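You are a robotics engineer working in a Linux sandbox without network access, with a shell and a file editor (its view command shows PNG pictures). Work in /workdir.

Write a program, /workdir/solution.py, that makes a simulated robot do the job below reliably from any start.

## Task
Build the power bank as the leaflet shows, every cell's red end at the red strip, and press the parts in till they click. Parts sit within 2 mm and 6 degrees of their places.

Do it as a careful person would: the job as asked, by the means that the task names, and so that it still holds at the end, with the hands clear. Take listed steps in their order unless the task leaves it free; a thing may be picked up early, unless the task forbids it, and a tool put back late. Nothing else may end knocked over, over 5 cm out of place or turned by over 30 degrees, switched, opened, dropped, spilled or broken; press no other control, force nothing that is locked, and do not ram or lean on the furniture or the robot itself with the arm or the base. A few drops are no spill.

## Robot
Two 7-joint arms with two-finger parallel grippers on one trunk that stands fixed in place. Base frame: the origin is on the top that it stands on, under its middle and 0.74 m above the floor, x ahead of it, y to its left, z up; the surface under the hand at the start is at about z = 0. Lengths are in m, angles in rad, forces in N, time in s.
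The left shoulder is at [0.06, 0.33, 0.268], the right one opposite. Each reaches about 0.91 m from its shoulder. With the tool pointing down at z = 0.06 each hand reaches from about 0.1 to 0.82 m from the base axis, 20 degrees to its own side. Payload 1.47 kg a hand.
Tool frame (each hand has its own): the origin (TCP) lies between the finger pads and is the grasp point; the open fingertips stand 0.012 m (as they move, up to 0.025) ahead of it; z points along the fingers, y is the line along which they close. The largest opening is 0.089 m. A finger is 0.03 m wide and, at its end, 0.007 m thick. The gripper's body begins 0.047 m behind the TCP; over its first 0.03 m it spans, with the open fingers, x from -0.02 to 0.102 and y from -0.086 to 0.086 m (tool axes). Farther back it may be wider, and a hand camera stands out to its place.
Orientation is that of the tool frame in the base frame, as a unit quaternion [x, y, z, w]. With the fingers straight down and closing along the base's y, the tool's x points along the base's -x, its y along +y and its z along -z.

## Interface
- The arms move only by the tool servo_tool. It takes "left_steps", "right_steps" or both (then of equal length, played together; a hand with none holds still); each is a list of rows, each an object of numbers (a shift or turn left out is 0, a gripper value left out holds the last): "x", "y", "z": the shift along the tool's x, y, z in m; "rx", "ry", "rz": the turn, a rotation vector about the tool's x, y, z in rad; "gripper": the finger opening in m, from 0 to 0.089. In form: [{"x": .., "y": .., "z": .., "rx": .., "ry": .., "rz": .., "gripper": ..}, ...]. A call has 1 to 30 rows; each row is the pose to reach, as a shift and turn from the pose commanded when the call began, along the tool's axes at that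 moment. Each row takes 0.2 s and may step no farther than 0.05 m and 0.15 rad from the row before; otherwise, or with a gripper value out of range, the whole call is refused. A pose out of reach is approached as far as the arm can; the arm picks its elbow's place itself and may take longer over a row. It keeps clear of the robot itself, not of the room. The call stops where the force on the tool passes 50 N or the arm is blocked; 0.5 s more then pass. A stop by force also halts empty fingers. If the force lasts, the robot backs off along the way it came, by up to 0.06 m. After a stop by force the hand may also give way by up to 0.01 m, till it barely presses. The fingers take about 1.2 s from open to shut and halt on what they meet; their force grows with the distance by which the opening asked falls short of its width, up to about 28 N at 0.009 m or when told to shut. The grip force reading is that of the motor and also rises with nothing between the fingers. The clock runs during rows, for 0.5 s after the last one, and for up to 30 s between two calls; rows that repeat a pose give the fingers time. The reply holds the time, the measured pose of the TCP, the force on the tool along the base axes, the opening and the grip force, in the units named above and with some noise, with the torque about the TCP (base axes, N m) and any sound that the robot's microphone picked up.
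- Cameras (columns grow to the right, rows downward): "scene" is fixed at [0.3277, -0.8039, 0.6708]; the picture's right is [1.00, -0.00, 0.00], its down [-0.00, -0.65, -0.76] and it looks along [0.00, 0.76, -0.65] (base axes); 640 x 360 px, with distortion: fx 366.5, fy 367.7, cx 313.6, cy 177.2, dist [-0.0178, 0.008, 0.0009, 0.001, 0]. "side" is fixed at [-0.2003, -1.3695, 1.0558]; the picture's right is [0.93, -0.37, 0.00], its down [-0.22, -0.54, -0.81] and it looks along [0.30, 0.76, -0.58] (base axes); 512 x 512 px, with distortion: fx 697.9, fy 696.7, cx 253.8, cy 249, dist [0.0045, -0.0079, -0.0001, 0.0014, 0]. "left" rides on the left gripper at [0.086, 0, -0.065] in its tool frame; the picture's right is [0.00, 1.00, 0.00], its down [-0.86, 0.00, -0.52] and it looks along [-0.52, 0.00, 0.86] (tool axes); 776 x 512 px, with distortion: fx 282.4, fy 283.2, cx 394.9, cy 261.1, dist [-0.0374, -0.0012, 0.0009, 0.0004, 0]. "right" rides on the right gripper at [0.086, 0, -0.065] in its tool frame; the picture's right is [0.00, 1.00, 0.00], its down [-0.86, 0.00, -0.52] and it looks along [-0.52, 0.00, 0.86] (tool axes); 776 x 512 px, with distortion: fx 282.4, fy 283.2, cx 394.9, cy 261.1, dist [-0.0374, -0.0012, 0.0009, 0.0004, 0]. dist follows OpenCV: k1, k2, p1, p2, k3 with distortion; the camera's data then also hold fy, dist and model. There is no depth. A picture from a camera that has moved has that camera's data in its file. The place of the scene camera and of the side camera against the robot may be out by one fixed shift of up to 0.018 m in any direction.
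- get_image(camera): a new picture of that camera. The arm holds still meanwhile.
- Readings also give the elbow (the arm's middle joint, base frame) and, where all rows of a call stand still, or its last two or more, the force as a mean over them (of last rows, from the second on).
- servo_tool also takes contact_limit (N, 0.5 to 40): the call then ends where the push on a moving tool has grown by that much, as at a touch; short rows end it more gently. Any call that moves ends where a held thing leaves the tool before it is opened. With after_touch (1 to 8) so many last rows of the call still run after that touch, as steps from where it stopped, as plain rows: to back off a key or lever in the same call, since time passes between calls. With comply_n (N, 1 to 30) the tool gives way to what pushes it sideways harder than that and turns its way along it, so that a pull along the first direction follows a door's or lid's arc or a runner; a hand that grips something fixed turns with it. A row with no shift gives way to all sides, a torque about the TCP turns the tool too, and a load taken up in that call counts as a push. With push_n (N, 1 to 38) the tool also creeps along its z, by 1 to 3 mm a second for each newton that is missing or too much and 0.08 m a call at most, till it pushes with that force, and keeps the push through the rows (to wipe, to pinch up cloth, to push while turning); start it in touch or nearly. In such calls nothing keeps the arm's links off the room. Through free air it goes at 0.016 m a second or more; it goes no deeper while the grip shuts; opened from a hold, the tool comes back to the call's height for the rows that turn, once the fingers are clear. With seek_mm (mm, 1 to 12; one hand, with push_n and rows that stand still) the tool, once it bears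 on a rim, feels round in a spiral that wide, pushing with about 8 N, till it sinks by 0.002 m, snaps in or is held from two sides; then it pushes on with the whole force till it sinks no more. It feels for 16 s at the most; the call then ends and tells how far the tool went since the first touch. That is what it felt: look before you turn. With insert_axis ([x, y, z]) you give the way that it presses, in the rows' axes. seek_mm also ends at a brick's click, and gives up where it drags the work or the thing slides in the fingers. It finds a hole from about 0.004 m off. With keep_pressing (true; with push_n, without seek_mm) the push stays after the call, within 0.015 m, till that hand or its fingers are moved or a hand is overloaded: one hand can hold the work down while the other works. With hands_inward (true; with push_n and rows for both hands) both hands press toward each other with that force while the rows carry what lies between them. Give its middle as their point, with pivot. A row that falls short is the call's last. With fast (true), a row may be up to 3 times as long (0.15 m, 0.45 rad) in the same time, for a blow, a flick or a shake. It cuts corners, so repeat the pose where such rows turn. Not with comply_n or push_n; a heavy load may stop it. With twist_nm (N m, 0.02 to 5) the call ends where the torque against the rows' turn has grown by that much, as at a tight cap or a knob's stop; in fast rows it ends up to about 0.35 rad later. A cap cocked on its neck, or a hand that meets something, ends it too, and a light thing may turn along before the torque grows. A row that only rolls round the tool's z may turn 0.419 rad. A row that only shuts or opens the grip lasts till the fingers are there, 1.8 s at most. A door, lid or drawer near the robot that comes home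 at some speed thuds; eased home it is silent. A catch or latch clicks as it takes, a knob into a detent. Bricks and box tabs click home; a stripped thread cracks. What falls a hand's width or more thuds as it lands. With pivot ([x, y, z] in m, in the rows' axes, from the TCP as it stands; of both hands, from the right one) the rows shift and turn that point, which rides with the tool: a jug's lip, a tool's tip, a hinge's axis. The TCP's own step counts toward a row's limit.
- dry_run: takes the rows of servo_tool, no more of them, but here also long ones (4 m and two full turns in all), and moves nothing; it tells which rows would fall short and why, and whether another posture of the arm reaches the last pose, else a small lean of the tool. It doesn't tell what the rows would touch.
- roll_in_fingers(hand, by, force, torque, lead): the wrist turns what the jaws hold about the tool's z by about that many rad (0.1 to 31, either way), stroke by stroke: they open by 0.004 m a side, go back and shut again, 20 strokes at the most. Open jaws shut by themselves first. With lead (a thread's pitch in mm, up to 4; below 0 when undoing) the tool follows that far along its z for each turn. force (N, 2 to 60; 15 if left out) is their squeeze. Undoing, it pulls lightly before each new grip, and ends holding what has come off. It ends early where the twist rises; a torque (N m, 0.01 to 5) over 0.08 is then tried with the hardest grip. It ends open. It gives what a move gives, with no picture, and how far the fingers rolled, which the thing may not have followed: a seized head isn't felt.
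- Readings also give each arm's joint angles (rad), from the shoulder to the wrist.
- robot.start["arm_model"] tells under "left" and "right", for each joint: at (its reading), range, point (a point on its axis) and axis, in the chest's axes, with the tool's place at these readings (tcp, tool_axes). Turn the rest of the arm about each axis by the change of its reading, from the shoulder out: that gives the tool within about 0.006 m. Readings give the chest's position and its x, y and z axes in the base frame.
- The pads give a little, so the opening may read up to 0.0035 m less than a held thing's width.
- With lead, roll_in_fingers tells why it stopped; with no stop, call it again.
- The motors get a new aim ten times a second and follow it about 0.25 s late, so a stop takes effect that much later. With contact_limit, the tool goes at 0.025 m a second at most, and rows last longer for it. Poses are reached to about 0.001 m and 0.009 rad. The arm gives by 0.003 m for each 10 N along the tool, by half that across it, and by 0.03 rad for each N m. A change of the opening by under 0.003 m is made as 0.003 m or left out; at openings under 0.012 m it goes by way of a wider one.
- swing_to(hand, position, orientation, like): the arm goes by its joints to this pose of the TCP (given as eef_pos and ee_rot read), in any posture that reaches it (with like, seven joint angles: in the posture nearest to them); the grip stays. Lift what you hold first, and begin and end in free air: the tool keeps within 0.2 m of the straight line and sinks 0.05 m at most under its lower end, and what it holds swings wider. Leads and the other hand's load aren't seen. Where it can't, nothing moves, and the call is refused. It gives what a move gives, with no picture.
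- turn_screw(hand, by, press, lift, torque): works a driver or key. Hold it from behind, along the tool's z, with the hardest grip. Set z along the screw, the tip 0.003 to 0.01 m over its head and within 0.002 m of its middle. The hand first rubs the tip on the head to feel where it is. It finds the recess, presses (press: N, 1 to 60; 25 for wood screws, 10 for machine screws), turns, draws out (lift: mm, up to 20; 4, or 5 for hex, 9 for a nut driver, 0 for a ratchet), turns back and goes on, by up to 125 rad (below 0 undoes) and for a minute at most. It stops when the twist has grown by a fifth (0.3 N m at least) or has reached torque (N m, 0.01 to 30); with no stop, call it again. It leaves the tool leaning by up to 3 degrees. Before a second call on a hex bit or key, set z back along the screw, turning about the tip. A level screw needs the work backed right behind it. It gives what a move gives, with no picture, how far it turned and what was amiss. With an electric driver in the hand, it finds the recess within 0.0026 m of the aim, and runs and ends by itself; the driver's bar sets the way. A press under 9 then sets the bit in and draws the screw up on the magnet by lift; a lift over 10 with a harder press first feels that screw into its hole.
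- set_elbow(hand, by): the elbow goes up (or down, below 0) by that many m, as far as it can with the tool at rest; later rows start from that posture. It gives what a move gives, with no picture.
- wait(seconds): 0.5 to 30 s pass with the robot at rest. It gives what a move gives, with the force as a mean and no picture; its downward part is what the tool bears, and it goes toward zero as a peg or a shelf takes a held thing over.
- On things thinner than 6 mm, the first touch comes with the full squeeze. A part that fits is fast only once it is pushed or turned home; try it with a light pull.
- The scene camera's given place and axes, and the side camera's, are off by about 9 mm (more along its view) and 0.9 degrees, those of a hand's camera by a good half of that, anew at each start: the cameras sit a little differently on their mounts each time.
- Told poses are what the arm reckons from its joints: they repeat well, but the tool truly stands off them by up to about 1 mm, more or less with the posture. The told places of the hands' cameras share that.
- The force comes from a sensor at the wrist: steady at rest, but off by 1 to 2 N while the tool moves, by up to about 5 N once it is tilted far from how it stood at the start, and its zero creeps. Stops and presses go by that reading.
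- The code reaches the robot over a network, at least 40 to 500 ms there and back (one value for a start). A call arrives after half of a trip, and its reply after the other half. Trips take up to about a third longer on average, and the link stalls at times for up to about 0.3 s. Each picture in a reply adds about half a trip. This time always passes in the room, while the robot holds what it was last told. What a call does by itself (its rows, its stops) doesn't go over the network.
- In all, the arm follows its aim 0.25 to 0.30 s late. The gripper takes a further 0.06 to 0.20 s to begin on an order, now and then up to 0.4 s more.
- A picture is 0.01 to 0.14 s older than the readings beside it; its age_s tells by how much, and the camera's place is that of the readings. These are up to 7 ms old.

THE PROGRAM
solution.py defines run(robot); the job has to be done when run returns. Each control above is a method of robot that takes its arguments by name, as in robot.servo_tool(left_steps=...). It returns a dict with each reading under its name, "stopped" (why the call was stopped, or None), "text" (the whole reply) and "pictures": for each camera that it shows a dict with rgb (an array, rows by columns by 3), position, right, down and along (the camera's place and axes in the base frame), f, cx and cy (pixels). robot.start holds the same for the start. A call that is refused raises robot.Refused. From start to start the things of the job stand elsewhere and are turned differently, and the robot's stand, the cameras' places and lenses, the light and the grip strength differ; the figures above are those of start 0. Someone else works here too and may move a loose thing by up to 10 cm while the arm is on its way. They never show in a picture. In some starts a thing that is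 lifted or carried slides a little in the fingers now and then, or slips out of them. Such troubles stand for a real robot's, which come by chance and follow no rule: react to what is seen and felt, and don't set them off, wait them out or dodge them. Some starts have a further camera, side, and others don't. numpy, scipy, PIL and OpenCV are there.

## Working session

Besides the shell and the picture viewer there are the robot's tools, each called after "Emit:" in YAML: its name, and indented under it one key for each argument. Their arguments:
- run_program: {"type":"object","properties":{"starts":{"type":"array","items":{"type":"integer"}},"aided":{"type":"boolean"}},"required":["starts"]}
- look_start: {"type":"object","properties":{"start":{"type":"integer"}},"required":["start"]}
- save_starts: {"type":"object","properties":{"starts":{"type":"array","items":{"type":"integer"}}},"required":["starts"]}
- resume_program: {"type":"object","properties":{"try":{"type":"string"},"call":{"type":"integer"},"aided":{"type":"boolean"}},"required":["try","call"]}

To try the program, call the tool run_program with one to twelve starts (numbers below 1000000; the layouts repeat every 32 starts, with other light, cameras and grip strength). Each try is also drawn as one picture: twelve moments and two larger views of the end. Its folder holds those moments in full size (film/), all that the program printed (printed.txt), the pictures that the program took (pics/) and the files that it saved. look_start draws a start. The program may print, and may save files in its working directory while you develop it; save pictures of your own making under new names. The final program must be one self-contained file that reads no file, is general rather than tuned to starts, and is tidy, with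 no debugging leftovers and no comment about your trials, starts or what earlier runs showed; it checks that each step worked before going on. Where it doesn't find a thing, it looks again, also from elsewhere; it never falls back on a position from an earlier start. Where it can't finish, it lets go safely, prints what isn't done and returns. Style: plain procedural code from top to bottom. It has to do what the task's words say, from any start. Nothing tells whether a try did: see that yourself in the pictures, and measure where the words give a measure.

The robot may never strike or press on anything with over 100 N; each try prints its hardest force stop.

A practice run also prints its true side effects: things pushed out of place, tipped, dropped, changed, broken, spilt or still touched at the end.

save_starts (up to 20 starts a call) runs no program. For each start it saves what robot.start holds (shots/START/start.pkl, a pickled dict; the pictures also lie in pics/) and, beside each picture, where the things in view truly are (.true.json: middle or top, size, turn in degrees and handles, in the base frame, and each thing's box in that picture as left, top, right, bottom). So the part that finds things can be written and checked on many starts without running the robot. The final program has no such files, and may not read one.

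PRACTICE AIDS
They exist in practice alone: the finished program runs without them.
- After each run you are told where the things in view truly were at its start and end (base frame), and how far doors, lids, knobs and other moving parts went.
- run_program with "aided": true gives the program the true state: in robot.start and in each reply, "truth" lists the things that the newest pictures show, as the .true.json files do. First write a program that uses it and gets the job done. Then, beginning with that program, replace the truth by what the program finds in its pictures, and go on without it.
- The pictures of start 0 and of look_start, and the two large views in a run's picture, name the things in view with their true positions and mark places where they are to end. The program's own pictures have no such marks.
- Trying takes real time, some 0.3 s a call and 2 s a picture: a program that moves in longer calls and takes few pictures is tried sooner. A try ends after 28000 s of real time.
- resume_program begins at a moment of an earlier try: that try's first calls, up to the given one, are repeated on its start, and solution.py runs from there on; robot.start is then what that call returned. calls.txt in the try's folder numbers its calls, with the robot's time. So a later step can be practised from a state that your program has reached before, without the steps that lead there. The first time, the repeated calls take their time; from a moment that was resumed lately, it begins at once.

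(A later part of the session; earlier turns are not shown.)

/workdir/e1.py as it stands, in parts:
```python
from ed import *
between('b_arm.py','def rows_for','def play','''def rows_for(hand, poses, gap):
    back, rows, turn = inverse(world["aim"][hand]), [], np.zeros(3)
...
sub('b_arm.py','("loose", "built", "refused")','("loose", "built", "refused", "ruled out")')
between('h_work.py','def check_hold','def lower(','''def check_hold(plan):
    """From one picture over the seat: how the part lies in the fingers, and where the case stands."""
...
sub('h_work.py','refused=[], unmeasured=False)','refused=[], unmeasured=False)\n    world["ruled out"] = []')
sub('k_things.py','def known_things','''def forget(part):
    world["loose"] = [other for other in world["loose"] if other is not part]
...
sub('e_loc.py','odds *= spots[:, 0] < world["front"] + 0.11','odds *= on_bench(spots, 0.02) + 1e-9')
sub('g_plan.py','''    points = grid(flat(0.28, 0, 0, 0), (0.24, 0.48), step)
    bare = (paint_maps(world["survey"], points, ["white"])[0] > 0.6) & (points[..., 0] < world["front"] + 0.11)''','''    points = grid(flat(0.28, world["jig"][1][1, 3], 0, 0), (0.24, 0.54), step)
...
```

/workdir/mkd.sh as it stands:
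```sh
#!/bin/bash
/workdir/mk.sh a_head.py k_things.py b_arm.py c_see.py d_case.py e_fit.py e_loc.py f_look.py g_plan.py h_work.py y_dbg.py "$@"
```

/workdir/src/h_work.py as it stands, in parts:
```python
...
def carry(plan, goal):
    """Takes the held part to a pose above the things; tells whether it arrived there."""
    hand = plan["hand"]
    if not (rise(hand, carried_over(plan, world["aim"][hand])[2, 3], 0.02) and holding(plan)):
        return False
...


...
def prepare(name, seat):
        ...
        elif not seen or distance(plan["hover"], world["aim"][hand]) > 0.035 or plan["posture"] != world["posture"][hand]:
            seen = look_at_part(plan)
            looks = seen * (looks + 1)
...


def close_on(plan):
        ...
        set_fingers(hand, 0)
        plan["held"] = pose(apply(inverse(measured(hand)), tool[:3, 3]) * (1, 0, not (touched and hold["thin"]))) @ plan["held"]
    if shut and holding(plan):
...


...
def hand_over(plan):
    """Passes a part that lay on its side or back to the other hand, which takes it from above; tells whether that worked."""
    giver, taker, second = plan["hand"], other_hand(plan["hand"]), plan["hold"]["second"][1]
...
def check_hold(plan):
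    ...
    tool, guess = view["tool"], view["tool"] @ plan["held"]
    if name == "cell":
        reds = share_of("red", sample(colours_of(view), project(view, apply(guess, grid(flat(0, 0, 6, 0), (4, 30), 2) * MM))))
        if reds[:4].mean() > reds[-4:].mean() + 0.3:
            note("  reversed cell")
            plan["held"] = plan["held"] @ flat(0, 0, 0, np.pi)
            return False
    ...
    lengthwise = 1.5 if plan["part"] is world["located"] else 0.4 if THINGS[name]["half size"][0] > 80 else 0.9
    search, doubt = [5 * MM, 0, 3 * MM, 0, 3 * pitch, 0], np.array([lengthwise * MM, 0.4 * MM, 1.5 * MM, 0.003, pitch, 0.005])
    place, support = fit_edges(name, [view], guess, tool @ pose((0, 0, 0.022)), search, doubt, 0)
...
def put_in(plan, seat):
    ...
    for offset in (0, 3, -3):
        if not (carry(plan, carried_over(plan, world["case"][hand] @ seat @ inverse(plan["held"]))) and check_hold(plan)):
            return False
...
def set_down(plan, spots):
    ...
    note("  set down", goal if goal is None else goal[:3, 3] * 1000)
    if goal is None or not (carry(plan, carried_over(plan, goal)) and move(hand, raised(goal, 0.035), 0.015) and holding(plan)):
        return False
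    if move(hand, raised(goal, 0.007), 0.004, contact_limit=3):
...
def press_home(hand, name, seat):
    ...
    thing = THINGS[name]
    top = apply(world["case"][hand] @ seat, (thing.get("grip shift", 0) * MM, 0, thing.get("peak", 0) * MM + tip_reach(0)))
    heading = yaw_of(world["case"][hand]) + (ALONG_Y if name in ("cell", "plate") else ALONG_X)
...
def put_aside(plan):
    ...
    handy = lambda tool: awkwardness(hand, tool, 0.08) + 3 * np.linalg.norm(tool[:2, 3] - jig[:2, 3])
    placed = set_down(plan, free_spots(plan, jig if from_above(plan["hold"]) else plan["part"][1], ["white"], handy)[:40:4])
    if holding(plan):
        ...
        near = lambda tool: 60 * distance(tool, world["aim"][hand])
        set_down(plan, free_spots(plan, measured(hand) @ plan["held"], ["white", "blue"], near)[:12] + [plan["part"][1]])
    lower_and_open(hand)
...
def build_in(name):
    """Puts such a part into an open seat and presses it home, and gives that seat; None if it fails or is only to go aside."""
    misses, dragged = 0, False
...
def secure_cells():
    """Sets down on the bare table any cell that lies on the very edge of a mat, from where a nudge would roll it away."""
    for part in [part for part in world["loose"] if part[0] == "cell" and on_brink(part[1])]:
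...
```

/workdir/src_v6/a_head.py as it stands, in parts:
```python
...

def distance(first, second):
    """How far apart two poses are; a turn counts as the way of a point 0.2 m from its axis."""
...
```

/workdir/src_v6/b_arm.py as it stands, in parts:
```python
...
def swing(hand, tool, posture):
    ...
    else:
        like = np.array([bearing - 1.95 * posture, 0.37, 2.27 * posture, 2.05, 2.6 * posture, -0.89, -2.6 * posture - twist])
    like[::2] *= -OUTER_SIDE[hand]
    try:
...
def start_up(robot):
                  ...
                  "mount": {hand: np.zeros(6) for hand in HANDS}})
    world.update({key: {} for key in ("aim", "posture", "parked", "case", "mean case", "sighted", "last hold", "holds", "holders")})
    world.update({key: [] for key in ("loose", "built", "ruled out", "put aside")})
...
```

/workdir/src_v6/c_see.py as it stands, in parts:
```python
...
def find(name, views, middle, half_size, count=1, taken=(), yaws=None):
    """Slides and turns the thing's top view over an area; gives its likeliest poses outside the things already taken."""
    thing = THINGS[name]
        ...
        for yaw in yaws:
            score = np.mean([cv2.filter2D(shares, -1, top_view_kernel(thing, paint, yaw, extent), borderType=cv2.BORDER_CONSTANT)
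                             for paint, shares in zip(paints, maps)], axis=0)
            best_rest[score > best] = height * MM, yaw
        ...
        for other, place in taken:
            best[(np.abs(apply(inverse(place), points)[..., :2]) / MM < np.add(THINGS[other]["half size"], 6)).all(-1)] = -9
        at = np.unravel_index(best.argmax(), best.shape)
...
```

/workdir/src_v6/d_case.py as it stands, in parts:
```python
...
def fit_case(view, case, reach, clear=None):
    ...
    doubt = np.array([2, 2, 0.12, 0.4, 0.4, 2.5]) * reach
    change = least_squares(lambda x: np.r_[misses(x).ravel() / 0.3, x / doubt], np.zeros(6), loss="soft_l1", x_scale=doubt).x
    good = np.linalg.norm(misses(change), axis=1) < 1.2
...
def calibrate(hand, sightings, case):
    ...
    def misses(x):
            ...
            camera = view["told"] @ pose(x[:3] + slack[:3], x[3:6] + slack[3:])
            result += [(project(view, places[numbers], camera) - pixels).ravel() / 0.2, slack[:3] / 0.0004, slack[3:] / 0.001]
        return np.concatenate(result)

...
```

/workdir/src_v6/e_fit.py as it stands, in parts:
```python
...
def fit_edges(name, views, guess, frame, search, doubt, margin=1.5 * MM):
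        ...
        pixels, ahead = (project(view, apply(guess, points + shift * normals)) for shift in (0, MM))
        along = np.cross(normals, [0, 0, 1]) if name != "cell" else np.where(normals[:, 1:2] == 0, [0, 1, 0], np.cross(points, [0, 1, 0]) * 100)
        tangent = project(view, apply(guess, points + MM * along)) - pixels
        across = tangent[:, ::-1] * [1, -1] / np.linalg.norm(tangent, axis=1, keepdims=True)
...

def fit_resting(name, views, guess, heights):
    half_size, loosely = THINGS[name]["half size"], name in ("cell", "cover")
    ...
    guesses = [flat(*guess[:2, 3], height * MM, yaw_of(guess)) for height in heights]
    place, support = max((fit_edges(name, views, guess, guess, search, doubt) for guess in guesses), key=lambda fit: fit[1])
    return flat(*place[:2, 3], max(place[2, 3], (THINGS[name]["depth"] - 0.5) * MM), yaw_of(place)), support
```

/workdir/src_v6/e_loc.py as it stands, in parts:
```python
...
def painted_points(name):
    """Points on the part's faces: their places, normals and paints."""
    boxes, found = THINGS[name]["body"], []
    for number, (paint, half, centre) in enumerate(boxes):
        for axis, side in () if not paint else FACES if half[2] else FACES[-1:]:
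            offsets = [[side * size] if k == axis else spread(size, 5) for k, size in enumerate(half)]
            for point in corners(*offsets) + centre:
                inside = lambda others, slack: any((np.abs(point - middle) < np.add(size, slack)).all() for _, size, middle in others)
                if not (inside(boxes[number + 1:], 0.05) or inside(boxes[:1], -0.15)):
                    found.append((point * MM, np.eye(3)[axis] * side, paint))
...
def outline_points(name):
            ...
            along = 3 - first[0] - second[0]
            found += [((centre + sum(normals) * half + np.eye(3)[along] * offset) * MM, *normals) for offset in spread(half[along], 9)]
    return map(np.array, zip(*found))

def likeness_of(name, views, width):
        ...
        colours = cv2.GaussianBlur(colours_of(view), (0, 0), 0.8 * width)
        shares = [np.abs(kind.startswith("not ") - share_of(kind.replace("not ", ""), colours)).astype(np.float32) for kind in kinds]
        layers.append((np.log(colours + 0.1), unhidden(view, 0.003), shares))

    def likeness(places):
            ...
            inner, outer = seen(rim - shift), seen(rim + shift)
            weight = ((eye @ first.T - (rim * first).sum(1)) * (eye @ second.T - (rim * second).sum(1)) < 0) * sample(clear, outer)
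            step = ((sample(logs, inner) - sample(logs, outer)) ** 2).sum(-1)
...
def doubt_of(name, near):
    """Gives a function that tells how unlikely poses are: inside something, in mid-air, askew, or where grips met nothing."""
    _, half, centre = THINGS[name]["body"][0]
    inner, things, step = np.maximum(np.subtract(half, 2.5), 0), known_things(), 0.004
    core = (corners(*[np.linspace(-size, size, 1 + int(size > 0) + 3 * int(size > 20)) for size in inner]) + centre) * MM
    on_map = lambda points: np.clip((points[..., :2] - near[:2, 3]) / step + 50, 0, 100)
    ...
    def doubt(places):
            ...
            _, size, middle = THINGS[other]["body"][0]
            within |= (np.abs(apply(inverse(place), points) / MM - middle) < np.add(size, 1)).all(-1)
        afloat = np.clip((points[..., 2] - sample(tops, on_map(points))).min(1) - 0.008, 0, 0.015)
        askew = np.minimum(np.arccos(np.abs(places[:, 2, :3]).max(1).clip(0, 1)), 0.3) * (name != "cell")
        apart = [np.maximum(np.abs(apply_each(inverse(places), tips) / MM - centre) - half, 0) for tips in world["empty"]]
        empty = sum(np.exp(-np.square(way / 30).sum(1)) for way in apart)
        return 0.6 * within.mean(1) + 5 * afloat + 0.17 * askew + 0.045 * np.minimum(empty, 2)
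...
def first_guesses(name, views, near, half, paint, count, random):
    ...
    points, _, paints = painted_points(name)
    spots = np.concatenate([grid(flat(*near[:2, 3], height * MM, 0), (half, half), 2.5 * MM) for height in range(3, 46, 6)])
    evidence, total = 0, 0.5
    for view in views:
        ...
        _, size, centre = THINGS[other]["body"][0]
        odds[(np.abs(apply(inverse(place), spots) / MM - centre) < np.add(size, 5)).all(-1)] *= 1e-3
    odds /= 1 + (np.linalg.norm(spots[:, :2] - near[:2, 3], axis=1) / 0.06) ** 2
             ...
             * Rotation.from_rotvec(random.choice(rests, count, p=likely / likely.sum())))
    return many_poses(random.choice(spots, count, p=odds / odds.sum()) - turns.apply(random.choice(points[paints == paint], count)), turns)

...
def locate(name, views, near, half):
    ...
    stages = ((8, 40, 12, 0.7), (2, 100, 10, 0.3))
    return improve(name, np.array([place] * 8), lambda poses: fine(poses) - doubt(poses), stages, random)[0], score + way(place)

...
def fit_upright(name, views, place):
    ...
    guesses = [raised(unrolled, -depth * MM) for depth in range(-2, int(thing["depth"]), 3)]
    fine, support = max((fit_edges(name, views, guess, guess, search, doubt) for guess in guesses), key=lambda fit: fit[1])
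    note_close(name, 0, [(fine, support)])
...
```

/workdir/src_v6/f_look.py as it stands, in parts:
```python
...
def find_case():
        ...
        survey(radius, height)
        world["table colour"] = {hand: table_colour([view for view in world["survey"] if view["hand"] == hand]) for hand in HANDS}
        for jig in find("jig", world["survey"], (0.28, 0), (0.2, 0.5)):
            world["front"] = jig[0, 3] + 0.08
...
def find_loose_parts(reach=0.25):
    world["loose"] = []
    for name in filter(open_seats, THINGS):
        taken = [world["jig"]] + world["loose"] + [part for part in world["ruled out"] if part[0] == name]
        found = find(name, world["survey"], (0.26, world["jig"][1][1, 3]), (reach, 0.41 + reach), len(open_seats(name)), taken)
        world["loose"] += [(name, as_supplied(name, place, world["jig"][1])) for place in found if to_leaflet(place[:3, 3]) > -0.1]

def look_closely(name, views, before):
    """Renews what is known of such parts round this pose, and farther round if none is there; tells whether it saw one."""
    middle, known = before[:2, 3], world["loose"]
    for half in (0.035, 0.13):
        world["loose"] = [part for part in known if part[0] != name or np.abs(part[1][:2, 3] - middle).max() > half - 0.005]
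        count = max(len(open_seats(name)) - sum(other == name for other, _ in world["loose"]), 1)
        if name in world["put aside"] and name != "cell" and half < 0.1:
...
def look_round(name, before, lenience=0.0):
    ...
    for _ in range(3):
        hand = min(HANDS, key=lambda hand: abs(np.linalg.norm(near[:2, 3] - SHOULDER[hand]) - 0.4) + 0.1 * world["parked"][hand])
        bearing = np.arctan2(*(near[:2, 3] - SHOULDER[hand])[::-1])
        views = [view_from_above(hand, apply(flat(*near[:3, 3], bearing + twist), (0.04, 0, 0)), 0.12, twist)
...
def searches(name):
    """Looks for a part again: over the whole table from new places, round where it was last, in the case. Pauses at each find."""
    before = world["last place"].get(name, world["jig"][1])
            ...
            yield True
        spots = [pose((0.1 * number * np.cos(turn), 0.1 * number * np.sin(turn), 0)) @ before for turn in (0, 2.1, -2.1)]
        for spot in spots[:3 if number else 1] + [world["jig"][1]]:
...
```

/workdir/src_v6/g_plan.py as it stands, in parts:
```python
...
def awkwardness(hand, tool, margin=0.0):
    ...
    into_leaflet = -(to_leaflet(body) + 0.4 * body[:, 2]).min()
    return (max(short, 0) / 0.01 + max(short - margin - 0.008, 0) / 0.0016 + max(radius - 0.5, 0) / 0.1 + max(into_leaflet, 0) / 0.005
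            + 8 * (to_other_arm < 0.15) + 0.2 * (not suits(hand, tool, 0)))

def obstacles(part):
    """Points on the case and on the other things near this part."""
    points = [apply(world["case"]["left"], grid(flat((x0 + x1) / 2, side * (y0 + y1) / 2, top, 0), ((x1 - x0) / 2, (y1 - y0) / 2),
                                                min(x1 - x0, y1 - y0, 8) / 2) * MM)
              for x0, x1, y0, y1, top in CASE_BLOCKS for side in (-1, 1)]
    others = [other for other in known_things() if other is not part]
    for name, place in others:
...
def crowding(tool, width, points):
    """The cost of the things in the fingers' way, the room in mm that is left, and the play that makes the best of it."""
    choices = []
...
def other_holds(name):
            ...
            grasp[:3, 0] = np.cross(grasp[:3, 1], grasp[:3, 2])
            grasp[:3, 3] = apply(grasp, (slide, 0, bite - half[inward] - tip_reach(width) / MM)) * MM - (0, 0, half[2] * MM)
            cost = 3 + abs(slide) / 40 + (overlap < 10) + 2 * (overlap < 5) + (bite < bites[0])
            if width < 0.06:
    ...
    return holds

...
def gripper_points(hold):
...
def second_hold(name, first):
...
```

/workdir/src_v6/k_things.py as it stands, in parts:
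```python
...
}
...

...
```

```bash
cd /workdir; cp -r src src_v7; cat > e2.py <<'E'
from ed import *
f='a_head.py'
sub(f,'''def distance(first''','''def in_box(points, frame, half_size, centre=0):
    """Which points lie in this box of the frame, given in mm; a box with two sizes has any height."""
    return (np.abs(apply(inverse(frame), points)[..., :len(half_size)] / MM - centre) < half_size).all(-1)


def distance(first''')
f='k_things.py'
sub(f,''' ("", (45, 16, 0), (0, 0, 0)), ("dark", (36, 7, 0), (0, 0, 21.5)),
                 ("not orange", (8, 13, 0), (83.5, 0, 0)), ("orange", (8, 13, 0), (-83.5, 0, 0))],''',''' ("", (45, 16, 0), (0, 0, 0)),
                 ("dark", (36, 7, 0), (0, 0, 21.5)), ("not orange", (8, 13, 0), (83.5, 0, 0)),
                 ("orange", (8, 13, 0), (-83.5, 0, 0))],''')
sub(f,'(0, 28.5, 0)), ("green", (8.8, 24','(0, 28.5, 0)),\n                 ("green", (8.8, 24')
sub(f,'(0, 1.2, 0)), ("green", (9, 2, 4)','(0, 1.2, 0)),\n                 ("green", (9, 2, 4)')
sub(f,'(0, 0, -9.5)), ("yellow", (1.4','(0, 0, -9.5)),\n                 ("yellow", (1.4')
sub(f,'flat(0, 0, 0, yaw) for quarters','flat(0, 0, 0, yaw)\n               for quarters')
f='b_arm.py'
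sub(f,'2.27 * posture, 2.05, 2.6 * posture, -0.89,','2.27 * posture, 2.05,\n                         2.6 * posture, -0.89,')
sub(f,'''    world.update({key: {} for key in ("aim", "posture", "parked", "case", "mean case", "sighted", "last hold", "holds", "holders")})''','''    world.update({key: {} for key in ("aim", "posture", "parked", "last hold")})
    world.update({key: {} for key in ("case", "mean case", "sighted", "holds", "holders")})''')
f='c_see.py'
sub(f,"gives its likeliest poses outside the things already taken.","gives its likeliest poses outside the things taken.")
sub(f,'''            score = np.mean([cv2.filter2D(shares, -1, top_view_kernel(thing, paint, yaw, extent), borderType=cv2.BORDER_CONSTANT)
                             for paint, shares in zip(paints, maps)], axis=0)''','''            kernels = [top_view_kernel(thing, paint, yaw, extent) for paint in paints]
            score = np.mean([cv2.filter2D(shares, -1, kernel, borderType=cv2.BORDER_CONSTANT)
                             for kernel, shares in zip(kernels, maps)], axis=0)''')
sub(f,'''best[(np.abs(apply(inverse(place), points)[..., :2]) / MM < np.add(THINGS[other]["half size"], 6)).all(-1)] = -9''','''best[in_box(points, place, np.add(THINGS[other]["half size"], 6))] = -9''')
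f='d_case.py'
sub(f,'''    change = least_squares(lambda x: np.r_[misses(x).ravel() / 0.3, x / doubt], np.zeros(6), loss="soft_l1", x_scale=doubt).x''','''    errors = lambda change: np.r_[misses(change).ravel() / 0.3, change / doubt]
    change = least_squares(errors, np.zeros(6), loss="soft_l1", x_scale=doubt).x''')
sub(f,'''.ravel() / 0.2, slack[:3] / 0.0004''','''.ravel() / 0.2,
                       slack[:3] / 0.0004''')
f='e_fit.py'
sub(f,'''        along = np.cross(normals, [0, 0, 1]) if name != "cell" else np.where(normals[:, 1:2] == 0, [0, 1, 0], np.cross(points, [0, 1, 0]) * 100)
''','''        if name == "cell":
            along = np.where(normals[:, 1:2] == 0, [0, 1, 0], np.cross(points, [0, 1, 0]) * 100)
        else:
            along = np.cross(normals, [0, 0, 1])
''')
sub(f,'''def fit_resting(''','''def best_fit(name, views, guesses, search, doubt):
    return max((fit_edges(name, views, guess, guess, search, doubt) for guess in guesses), key=lambda fit: fit[1])


def fit_resting(''')
sub(f,'''    place, support = max((fit_edges(name, views, guess, guess, search, doubt) for guess in guesses), key=lambda fit: fit[1])''','''    place, support = best_fit(name, views, guesses, search, doubt)''')
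f='e_loc.py'
sub(f,'''    fine, support = max((fit_edges(name, views, guess, guess, search, doubt) for guess in guesses), key=lambda fit: fit[1])''','''    fine, support = best_fit(name, views, guesses, search, doubt)''')
sub(f,'''                inside = lambda others, slack: any((np.abs(point - middle) < np.add(size, slack)).all() for _, size, middle in others)
                if not (inside(boxes[number + 1:], 0.05) or inside(boxes[:1], -0.15)):''','''                if not (inside(point, boxes[number + 1:], 0.05) or inside(point, boxes[:1], -0.15)):''')
sub(f,'''    boxes, found = THINGS[name]["body"], []
''','''    boxes, found = THINGS[name]["body"], []
    inside = lambda point, others, slack: any((np.abs(point - middle) < np.add(size, slack)).all()
                                              for _, size, middle in others)
''')
sub(f,'''* MM, *normals) for offset in spread''','''* MM, *normals)
                      for offset in spread''')
sub(f,'''        shares = [np.abs(kind.startswith("not ") - share_of(kind.replace("not ", ""), colours)).astype(np.float32) for kind in kinds]''','''        shares = [np.abs(kind.startswith("not ") - share_of(kind.replace("not ", ""), colours)).astype(np.float32)
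                  for kind in kinds]''')
sub(f,'''            weight = ((eye @ first.T - (rim * first).sum(1)) * (eye @ second.T - (rim * second).sum(1)) < 0) * sample(clear, outer)''','''            on_outline = (eye @ first.T - (rim * first).sum(1)) * (eye @ second.T - (rim * second).sum(1)) < 0
            weight = on_outline * sample(clear, outer)''')
sub(f,"Gives a function that tells how unlikely poses are: inside something, in mid-air, askew, or where grips met nothing.","Gives a function that rates how unlikely poses are: inside a thing, afloat, askew, or where grips met nothing.")
sub(f,'''    core = (corners(*[np.linspace(-size, size, 1 + int(size > 0) + 3 * int(size > 20)) for size in inner]) + centre) * MM''','''    along_axes = [np.linspace(-size, size, 1 + int(size > 0) + 3 * int(size > 20)) for size in inner]
    core = (corners(*along_axes) + centre) * MM''')
sub(f,'''within |= (np.abs(apply(inverse(place), points) / MM - middle) < np.add(size, 1)).all(-1)''','''within |= in_box(points, place, np.add(size, 1), middle)''')
sub(f,'''- half, 0) for tips in world["empty"]]''','''- half, 0)
                 for tips in world["empty"]]''')
sub(f,'''2.5 * MM) for height in range(3, 46, 6)])''','''2.5 * MM)
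                            for height in range(3, 46, 6)])''')
sub(f,'''odds[(np.abs(apply(inverse(place), spots) / MM - centre) < np.add(size, 5)).all(-1)] *= 1e-3''','''odds[in_box(spots, place, np.add(size, 5), centre)] *= 1e-3''')
sub(f,'''    return many_poses(random.choice(spots, count, p=odds / odds.sum()) - turns.apply(random.choice(points[paints == paint], count)), turns)''','''    on_table, on_part = random.choice(spots, count, p=odds / odds.sum()), random.choice(points[paints == paint], count)
    return many_poses(on_table - turns.apply(on_part), turns)''')
sub(f,'''    return improve(name, np.array([place] * 8), lambda poses: fine(poses) - doubt(poses), stages, random)[0], score + way(place)''','''    finer, _ = improve(name, np.array([place] * 8), lambda poses: fine(poses) - doubt(poses), stages, random)
    return finer, score + way(place)''')
f='f_look.py'
sub(f,'''== hand]) for hand in HANDS}''','''== hand])
                                 for hand in HANDS}''')
sub(f,'''    world["loose"] = []
    for name in filter''','''    world["loose"], jig = [], world["jig"][1]
    for name in filter''')
sub(f,'(0.26, world["jig"][1][1, 3]), (reach','(0.26, jig[1, 3]), (reach')
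sub(f,'as_supplied(name, place, world["jig"][1])','as_supplied(name, place, jig)')
sub(f,"Renews what is known of such parts round this pose, and farther round if none is there; tells whether it saw one.","Renews what is known of such parts round this pose, or else farther round; tells whether it saw one.")
sub(f,'''for part in known if part[0] != name or''','''for part in known
                          if part[0] != name or''')
sub(f,'''        hand = min(HANDS, key=lambda hand: abs(np.linalg.norm(near[:2, 3] - SHOULDER[hand]) - 0.4) + 0.1 * world["parked"][hand])
        bearing = np.arctan2(*(near[:2, 3] - SHOULDER[hand])[::-1])''','''        out = {hand: near[:2, 3] - SHOULDER[hand] for hand in HANDS}
        hand = min(HANDS, key=lambda hand: abs(np.linalg.norm(out[hand]) - 0.4) + 0.1 * world["parked"][hand])
        bearing = np.arctan2(out[hand][1], out[hand][0])''')
sub(f,"Looks for a part again: over the whole table from new places, round where it was last, in the case. Pauses at each find.","Looks again, pausing at each find: over the table from new places, round where the part was, in the case.")
sub(f,'''        spots = [pose((0.1 * number * np.cos(turn), 0.1 * number * np.sin(turn), 0)) @ before for turn in (0, 2.1, -2.1)]''','''        spots = [pose(0.1 * number * np.array([np.cos(turn), np.sin(turn), 0])) @ before for turn in (0, 2.1, -2.1)]''')
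f='g_plan.py'
sub(f,'''/ 0.1 + max(into_leaflet, 0) / 0.005
            + 8 *''','''/ 0.1
            + max(into_leaflet, 0) / 0.005 + 8 *''')
between(f,'    points = [apply(world["case"]["left"], grid(','    others = [other','''    points = []
    for (x0, x1, y0, y1, top), side in itertools.product(CASE_BLOCKS, (-1, 1)):
        half = np.array([x1 - x0, y1 - y0]) / 2
        block = grid(flat((x0 + x1) / 2, side * (y0 + y1) / 2, top, 0), half, min(*half, 4))
        points.append(apply(world["case"]["left"], block * MM))
''')
sub(f,"The cost of the things in the fingers' way, the room in mm that is left, and the play that makes the best of it.","The cost of the things in the fingers' way, the room left in mm, and the play that makes the best of it.")
sub(f,'''            grasp[:3, 3] = apply(grasp, (slide, 0, bite - half[inward] - tip_reach(width) / MM)) * MM - (0, 0, half[2] * MM)''','''            from_middle = apply(grasp, (slide, 0, bite - half[inward] - tip_reach(width) / MM))
            grasp[:3, 3] = (from_middle - (0, 0, half[2])) * MM''')
sub(f,'''"rim": None, "thin": len(bites) == 1})''','''"rim": None,
                              "thin": len(bites) == 1})''')
sub(f,'''"spin": 0, "width": width,
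                          "rim": None, "thin": False''','''"spin": 0,
                          "width": width, "rim": None, "thin": False''')
sub(f,'''inner + 0.008), tip - np.arange''','''inner + 0.008),
                      tip - np.arange''')
sub(f,'''gripper_points(other)) for one, other''','''gripper_points(other))
                           for one, other''')
sub(f,"The pose from which the camera has the grasp in the middle of its picture, moved off the arm's foot if need be.","The pose from which the camera sees the grasp in mid-picture, moved off the arm's foot if need be.")
sub(f,'''    hover, seated = hover_over(hand, tool, 0.12 if name == "cover" else 0.085), world["case"][hand] @ seat @ hold["grasp"]''','''    hover = hover_over(hand, tool, 0.12 if name == "cover" else 0.085)
    seated = world["case"][hand] @ seat @ hold["grasp"]''')
sub(f,'''                effort = cost + 0.3 * min(distance(world["aim"][hand], tool) / 0.15, 3)
                effort += loyalty * bool(earlier and (hand != earlier["hand"] or distance(tool, earlier["tool"]) > 0.03))''','''                changed = earlier is not None and (hand != earlier["hand"] or distance(tool, earlier["tool"]) > 0.03)
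                effort = cost + 0.3 * min(distance(world["aim"][hand], tool) / 0.15, 3) + loyalty * changed''')
sub(f,"The frame, on the level of the part's underside, and the half size of the smallest rectangle round it from above.","The frame, level with the part's underside, and the half size of the smallest rectangle round it from above.")
sub(f,'''    props, walls = (points[points[:, 2] > height] for height in (frame[2, 3] + 2.5 * MM, box_corners(*part)[:, 2].mean() + 2.5 * MM))''','''    props = points[points[:, 2] > frame[2, 3] + 2.5 * MM]
    walls = points[points[:, 2] > box_corners(*part)[:, 2].mean() + 2.5 * MM]''')
sub(f,'''/ MM, 0) for hold, _, tool in grasps]''','''/ MM, 0)
                     for hold, _, tool in grasps]''')
sub(f,'''    top = box_corners(*plan["part"])[:, 2].max()
    for spot in corners(*[np.linspace(-1, 1, 5) * min(size + 2 * MM, 0.05) for size in half], [top - frame[2, 3] + tip_reach(0)]):''','''    height = box_corners(*plan["part"])[:, 2].max() - frame[2, 3] + tip_reach(0)
    for spot in corners(*[np.linspace(-1, 1, 5) * min(size + 2 * MM, 0.05) for size in half], [height]):''')
sub(f,'''.sum() + 0.3 * abs(turn)
                choices.append((cost + awkwardness''','''.sum()
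                choices.append((cost + 0.3 * abs(turn) + awkwardness''')
sub(f,'''bare &= (np.abs(apply(inverse(place), points)[..., :2]) / MM > np.maximum(THINGS[other]["half size"], 15)).any(-1)''','''bare &= ~in_box(points, place, np.maximum(THINGS[other]["half size"], 15))''')
sub(f,'''            space, tool = sample(room, (apply(spot, footprint) - points[0, 0])[..., :2] / step).min(), spot @ inverse(plan["held"])''','''            space = sample(room, (apply(spot, footprint) - points[0, 0])[..., :2] / step).min()
            tool = spot @ inverse(plan["held"])''')
between(f,'''    giver, taker = plan["hand"], other_hand(plan["hand"])
    grasps''','            twists = [','''    giver, taker, name = plan["hand"], other_hand(plan["hand"]), plan["part"][0]
    grasps, centred = (inverse(plan["held"]), second["grasp"]), pose((0, 0, THINGS[name]["depth"] / 2 * MM))
    onward = Rotation.align_vectors([(0, OUTER_SIDE[taker], 0)], [grasps[0][:3, 2] - grasps[1][:3, 2]])[0].as_rotvec()
    choices = []
    for roll, swivel in itertools.product(np.arange(16) * np.pi / 8, (0, -0.35, 0.35)):
        place = flat(world["front"] + 0.02, 0, 0, swivel) @ pose(turn=(0, roll, 0)) @ pose(turn=onward) @ centred
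        bodies = np.concatenate([apply(place @ grasp, GRIPPER_BODY) for grasp in grasps] + [box_corners(name, place)])
        tools = [raised(place, 0.075 - bodies[:, 2].min()) @ grasp for grasp in grasps]
        none_upward = max(tool[2, 2] for tool in tools) < 0.1
        if none_upward and suits(giver, tools[0], plan["posture"]) and suits(taker, tools[1], 0):
''')
f='h_work.py'
between(f,'        hand = plan["hand"]\n        posture, sighted','            seen = look_at_part','''        hand, posture = plan["hand"], plan["posture"]
        sighted_in, sighted = world["sighted"].get(hand, (None, None))
        if plan["direct"] and name != "cell" and (sighted_in != posture or distance(sighted, plan["seated"]) > 0.04):
            look_at_seat(plan)
        elif not seen or distance(plan["hover"], world["aim"][hand]) > 0.035 or posture != world["posture"][hand]:
''')
sub(f,'''        plan["held"] = pose(apply(inverse(measured(hand)), tool[:3, 3]) * (1, 0, not (touched and hold["thin"]))) @ plan["held"]''','''        off = apply(inverse(measured(hand)), tool[:3, 3]) * (1, 0, not (touched and hold["thin"]))
        plan["held"] = pose(off) @ plan["held"]''')
sub(f,"Passes a part that lay on its side or back to the other hand, which takes it from above; tells whether that worked.","Passes a part that lay on its side or back to the other hand, which takes its top; tells whether that worked.")
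sub(f,'''        reds = share_of("red", sample(colours_of(view), project(view, apply(guess, grid(flat(0, 0, 6, 0), (4, 30), 2) * MM))))''','''        along_top = apply(guess, grid(flat(0, 0, 6, 0), (4, 30), 2) * MM)
        reds = share_of("red", sample(colours_of(view), project(view, along_top)))''')
sub(f,'''    search, doubt = [5 * MM, 0, 3 * MM, 0, 3 * pitch, 0], np.array([lengthwise''','''    search = [5 * MM, 0, 3 * MM, 0, 3 * pitch, 0]
    doubt = np.array([lengthwise''')
sub(f,'''        if not (carry(plan, carried_over(plan, world["case"][hand] @ seat @ inverse(plan["held"]))) and check_hold(plan)):''','''        over = carried_over(plan, world["case"][hand] @ seat @ inverse(plan["held"]))
        if not (carry(plan, over) and check_hold(plan)):''')
sub(f,'''    if goal is None or not (carry(plan, carried_over(plan, goal)) and move(hand, raised(goal, 0.035), 0.015) and holding(plan)):
        return False''','''    if goal is None or not carry(plan, carried_over(plan, goal)):
        return False
    if not (move(hand, raised(goal, 0.035), 0.015) and holding(plan)):
        return False''')
sub(f,'''    top = apply(world["case"][hand] @ seat, (thing.get("grip shift", 0) * MM, 0, thing.get("peak", 0) * MM + tip_reach(0)))''','''    on_part = (thing.get("grip shift", 0) * MM, 0, thing.get("peak", 0) * MM + tip_reach(0))
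    top = apply(world["case"][hand] @ seat, on_part)''')
sub(f,'''    placed = set_down(plan, free_spots(plan, jig if from_above(plan["hold"]) else plan["part"][1], ["white"], handy)[:40:4])''','''    attitude = jig if from_above(plan["hold"]) else plan["part"][1]
    placed = set_down(plan, free_spots(plan, attitude, ["white"], handy)[:40:4])''')
sub(f,'''        set_down(plan, free_spots(plan, measured(hand) @ plan["held"], ["white", "blue"], near)[:12] + [plan["part"][1]])''','''        nearby = free_spots(plan, measured(hand) @ plan["held"], ["white", "blue"], near)
        set_down(plan, nearby[:12] + [plan["part"][1]])''')
sub(f,"Puts such a part into an open seat and presses it home, and gives that seat; None if it fails or is only to go aside.","Puts such a part into an open seat and presses it home; gives that seat, or None if it is not built in.")
sub(f,"Sets down on the bare table any cell that lies on the very edge of a mat, from where a nudge would roll it away.","Sets any cell that lies on the very edge of a mat down on the bare table, as a nudge would roll it away.")
E
python3 e2.py && cat > mkf.sh <<'E'
#!/bin/bash
cd /workdir/src && cat a_head.py k_things.py b_arm.py c_see.py d_case.py e_fit.py e_loc.py f_look.py g_plan.py h_work.py | grep -v '^ *note[_a-z]*(' | python3 -c "
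import sys,re
s=sys.stdin.read()
s=re.sub(r'\n+(# -{20,} .*)\n+',r'\n\n\n\1\n\n',s)
sys.stdout.write(s.rstrip()+'\n')" > ../solution.py && python3 -m py_compile ../solution.py && wc ../solution.py
E
chmod +x mkf.sh; ./mkf.sh; python3 undef.py; awk 'length>120{print FNR": "$0}' solution.py; grep -n "note\|print(\|open(" solution.py
```

```text
  1941  12938 100131 ../solution.py
unused ['run']
1807:def lower_and_open(hand):
1829:    lower_and_open(hand)
1933:        print("The robot refused a move:", refusal)
1935:        lower_and_open(hand)
1939:        print("Not done, these parts are not built in:", ", ".join(missing))
1941:        print("Not done: a part popped out of its seat and did not click again.")
```

```bash
cd /workdir && ls && ./mkf.sh && wc -l solution.py && python3 undef.py; cat mkf.sh; cat mkd.sh; cat sumr.sh
```

```text
__pycache__
ba.py
ba2.py
ba3.py
ba7.pkl
body.py
cellpath.py
col.py
dr.sh
drops.pkl
e1.py
e2.py
e7.pkl
ed.py
faces.py
faces2.py
geo.py
geo2.py
geo3.py
kin.py
kin0.py
kin2.py
lay.py
lib0.py
lib1.py
located.pkl
mk.sh
mkd.sh
mkdrops.py
mkf.sh
mkres.py
mont.py
mos.py
off.py
pics
pol.py
rect.py
rel.pkl
rel.py
res.sh
runs
sd.py
shots
show.py
slot.py
solution.py
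src
src_v1
src_v2
src_v3
src_v4
src_v5
src_v6
src_v7
st.py
start0
sumr.sh
sw.py
t1.py
t10.py
t11.py
t12.py
t13.py
t14.py
t2.py
t3.py
t4.py
t5.py
t6.py
t7.py
t8.py
t9.py
tf.py
tl.py
tla.sh
tp.py
tq.py
truth.py
undef.py
v
vis.py
  1941  12938 100131 ../solution.py
1941 solution.py
unused ['run']
#!/bin/bash
cd /workdir/src && cat a_head.py k_things.py b_arm.py c_see.py d_case.py e_fit.py e_loc.py f_look.py g_plan.py h_work.py | grep -v '^ *note[_a-z]*(' | python3 -c "
import sys,re
s=sys.stdin.read()
s=re.sub(r'\n+(# -{20,} .*)\n+',r'\n\n\n\1\n\n',s)
sys.stdout.write(s.rstrip()+'\n')" > ../solution.py && python3 -m py_compile ../solution.py && wc ../solution.py
#!/bin/bash
/workdir/mk.sh a_head.py k_things.py b_arm.py c_see.py d_case.py e_fit.py e_loc.py f_look.py g_plan.py h_work.py y_dbg.py "$@"
#!/bin/bash
for d in runs/$1_start*; do echo "== $d printed: $(cat $d/printed.txt | tr '\n' ' ' | cut -c1-100) | snaps $(grep -o snap $d/log.txt | wc -l) pops $(grep -c 'pop' $d/log.txt) thuds $(grep -c thud $d/log.txt) left $(grep -c 'left the tool' $d/log.txt) LOST $(grep -c LOST $d/notes.txt) MISSED $(grep -c MISSED $d/notes.txt) placed $(grep -c placed $d/notes.txt) drag $(grep -c drag $d/notes.txt) handover $(grep -c handover $d/notes.txt) reach $(grep -c 'out of reach' $d/notes.txt) noreach $(grep -c 'no reach' $d/notes.txt)"; awk '/^plan/{n=$2" "$3} /LOST|MISSED|^!!|reversed|None/{print "     ",n,":",$0}' $d/notes.txt | sed 's/  */ /g' | cut -c1-${2:-130}; done
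```

```bash
cd /workdir && cp -r src src_v8 && ./mkd.sh t_drop.py && python3 undef.py; cat src/t_drop.py | head -40; cat src/y_dbg.py
```

```text
2074 ../solution.py
unused []
class Cap(Exception): pass
_play=play;CAP=[2600]
def play(*a,**k):
    if world['reply']['clock']>CAP[0]: raise Cap()
    return _play(*a,**k)
_carry=carry;DROP=[0];RNG=[None];TILT=[0.3]
def carry(plan,goal):
    if not DROP[0]: return _carry(plan,goal)
    DROP[0]-=1;hand=plan['hand'];rng=RNG[0];name=plan['part'][0]
    rise(hand, carried_over(plan, world["aim"][hand])[2, 3], 0.02)
    way=way_to(hand,goal);u=rng.uniform(-.4,1.7);k=int(np.clip(u,0,1)*len(way));play(hand,way[:k])
    if name not in('cover','bar','cell') and rng.random()<TILT[0]:
        ax=np.array([1.,0,0]) if rng.random()<.8 else np.array([0,1.,0])
        move(hand,raised(world['aim'][hand],.01)@pose(turn=ax*rng.choice([-1,1])*rng.uniform(.3,.6)*(.3 if ax[1] and 'strip' in name else 1)))
    if name=='bar' and rng.random()<.3:
        move(hand,raised(world['aim'][hand],.05));move(hand,world['aim'][hand]@pose(turn=(rng.choice([-1,1])*rng.uniform(.9,1.2),0,0)))
    at=measured(hand);set_fingers(hand,plan['gap']+.01);rise(hand,.13);set_fingers(hand,0)
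    move(hand,pointing_down(*world['aim'][hand][:3,3],yaw_of(world['aim'][hand])))
    world['last hold'][hand]=at;note('DROPPED',name,'u %.1f'%u,at[:3,3]*1000)
    return False
ODDS={'red strip':.15,'white strip':.15,'board':.75,'display':.75,'plate':.3,'lens':.3,'key':.3,'cell':.12,'bar':.5,'cover':.8}
def droptest(robot):
    start_up(robot);find_case();find_loose_parts();secure_cells()
    rng=RNG[0]=np.random.default_rng(int(abs(world['case']['left'][0,3])*1e7)%100000)
    CAP[0]=3000;TILT[0]=.4
    for name,_ in STEPS:
        DROP[0]=int(rng.random()<ODDS.get(name,0))
        begin_step();seat=build_in(name)
        note('RESULT',name,seat is not None,'call',CALLS[0],'t%.0f'%world['reply']['clock'])
        if seat is None:
            print('Not done',name)
            for h in HANDS:
                if opening(h)<.07: set_fingers(h,.08)
        else: world['built'].append((name,seat));press_again()
    for h in HANDS: park(h)
_run=run
def run(robot):
    try: (droptest if robot.start.get('truth') else _run)(robot)
    except Cap: note('CAP');print('CAP')


np.set_printoptions(precision=1, suppress=True, linewidth=220)
import pickle
def extra(r): return ' | '.join(l for l in r['text'].split('\n') if l.strip() and not any(l.startswith(k) for k in ('left_','right_','chest','clock','truth','left joints','right joints','stopped in row')))[:260]
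def log(*a):
    with open('log.txt','a') as f: print(*a,file=f)
def note(*a):
    log(*a)
    with open('notes.txt','a') as f: print(*a,file=f)
def six(T): return np.r_[T[:3,3]*1000,np.degrees(turn_of(T))]
CALLS=[0]
def note_move(hand, miss, r, options):
    e=extra(r)
    log(' mv',CALLS[0],hand[0],'t%.0f'%r['clock'],'at',np.array(r[hand+'_eef_pos'])*1000,'miss',miss*1000,'F',np.array(r[hand+'_wrist_force']),'op %.1f'%(r[hand+'_opening']*1000),options or '','STOP' if r['stopped'] else '',e,'q',' '.join('%.1f'%q for q in r[hand+'_joint angles']))
    if 'out of reach' in e or (r['stopped'] and not options) or ('heard' in e and 'snap' not in e): note('!!',CALLS[0],hand,e[:150],r['stopped'])
def note_swing(hand, like, tool):
    r=world['reply'];log(' swing',CALLS[0],hand[0],'t%.0f'%r['clock'],np.round(r[hand+'_joint angles'],2).tolist(),(measured(hand)[:3,3]-tool[:3,3])*1000,extra(r))
def note_fit(*a): pass
def note_score(name,s,P): log('  found',name,'%.2f'%s,P[:3,3]*1000,'%.0f'%np.degrees(yaw_of(P)))
NAMES={'red c':'red strip','white c':'white strip','blue':'board','charge':'display','orange':'plate','white t':'lens','purple':'key','green':'cell','yellow':'bar'}
def true_of(name,near):
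    T=[t for t in TRUTH[0] or [] if any(t['name'].startswith(k) and v==name for k,v in NAMES.items())]
    return min(T,key=lambda t:np.linalg.norm(np.array(t['centre'])-near)) if T else None
def versus(name,P):
    t=true_of(name,P[:3,3])
    if t is None: return ''
    c=np.array(t['centre'])+(0,0,0 if name=='cell' else THINGS[name]['depth']*MM/2)
    return 'true %s %.0f tilt %s'%(apply(inverse(P),c)*1000,np.degrees(wrap(2*(np.radians(t['yaw'])-yaw_of(P)))/2),t.get('tilt') if name!='cell' else '')
def note_close(name,half,fits): note('  close',half,*['%s %.0f s%.2f %s;'%(P[:3,3]*1000,np.degrees(yaw_of(P)),s,versus(name,P)) for P,s in fits])
LASTPLAN=[None]
def note_plan(name,p):
    TAG[0]=name
    if p is None: return note('plan',name,None)
    pol=to_polar(p['hand'],p['tool'],0)
    note('plan',name,'call',CALLS[0],'t%.0f'%world['reply']['clock'],p['hand'],'cost %.1f'%p['cost'],'w%.0f'%(p['hold']['width']*1000),'room %.1f gap %.0f'%(p['room'],p['gap']*1000),'p%d'%p['posture'],'' if p['direct'] else 'FETCH z%.1f'%p['hold']['grasp'][2,2],p['part'][1][:3,3]*1000,'r%.0f tw%.1f lean %.2f %.2f'%(np.linalg.norm(tip_offset(p['hand'],p['tool']))*1000,pol[3],pol[4],pol[5]))
    LASTPLAN[0]=p
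def note_case(p,case,numbers): note('  case',len(numbers),six(inverse(world['mean case'][p['hand']])@case)[[0,1,2,5]],'view',len(_VIEWS)-1)
def note_held(p,held,s): note('  held',six(inverse(p['held'])@held),'s%.2f'%s,'op %.1f'%(opening(p['hand'])*1000),versus(p['part'][0],measured(p['hand'])@p['held']))
SEAT=[None]
def note_seat(p,seat): SEAT[0]=seat
def inseat(p): return six(inverse(world['case'][p['hand']]@SEAT[0])@measured(p['hand'])@p['held'])[[0,1,2,5]]
TR=[]
def note_in(p,goal):
    above=(measured(p['hand'])[2,3]-goal[2,3])/MM;TR.append('%.1f'%above);note('  in above %.1f'%above,inseat(p),force_on(p['hand']),'call',CALLS[0])
def note_located(name,P,s):
    c=apply(P,np.array(THINGS[name]['body'][0][2])*MM);t=true_of(name,c)
    note('  located',name,'s%.2f'%s,c*1000,'yaw %.0f tilt %.0f'%(np.degrees(yaw_of(P)),np.degrees(np.arccos(P[2,2]))),t and ('true',np.array(t['centre'])*1000,t['yaw'],t.get('tilt')),'view',len(_VIEWS)-4)
def note_handover(p,q,taken):
    r=world['reply'];note('  handover',taken,'op',r['left_opening'],r['right_opening'],'F',np.array(r['left_wrist_force']),np.array(r['right_wrist_force']),'call',CALLS[0])
def note_after(hand,name,seat):
    TAG[0]='after '+name;take_view(hand);note('  after',versus(name,world['case'][hand]@seat))
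_VIEWS=[];_take=take_view;TAG=['']
def take_view(hand):
    v=_take(hand);d={k:x for k,x in v.items() if k!='rgb'};d['tag']=TAG[0];d['truth']=TRUTH[0];d['mount']=world['mount'][hand].copy();d['call']=CALLS[0]
    d['case']=dict(world['case']);d['plan']={k:x for k,x in (LASTPLAN[0] or {}).items() if k!='hold'};d['built']=list(world['built']);d['loose']=list(world['loose'])
    _VIEWS.append(d);pickle.dump(_VIEWS,open('views.pkl','wb'));log(' view',len(_VIEWS)-1,hand,TAG[0]);return v
TRUTH=[None];_start=start_up
class _Spy:
    def __init__(s,r): s.r=r
    def __getattr__(s,k):
        if k!='start': CALLS[0]+=1
        return getattr(s.r,k)
    def get_image(s,**k):
        CALLS[0]+=1;r=s.r.get_image(**k);TRUTH[0]=r.get('truth');return r
def start_up(robot): _start(_Spy(robot))
```

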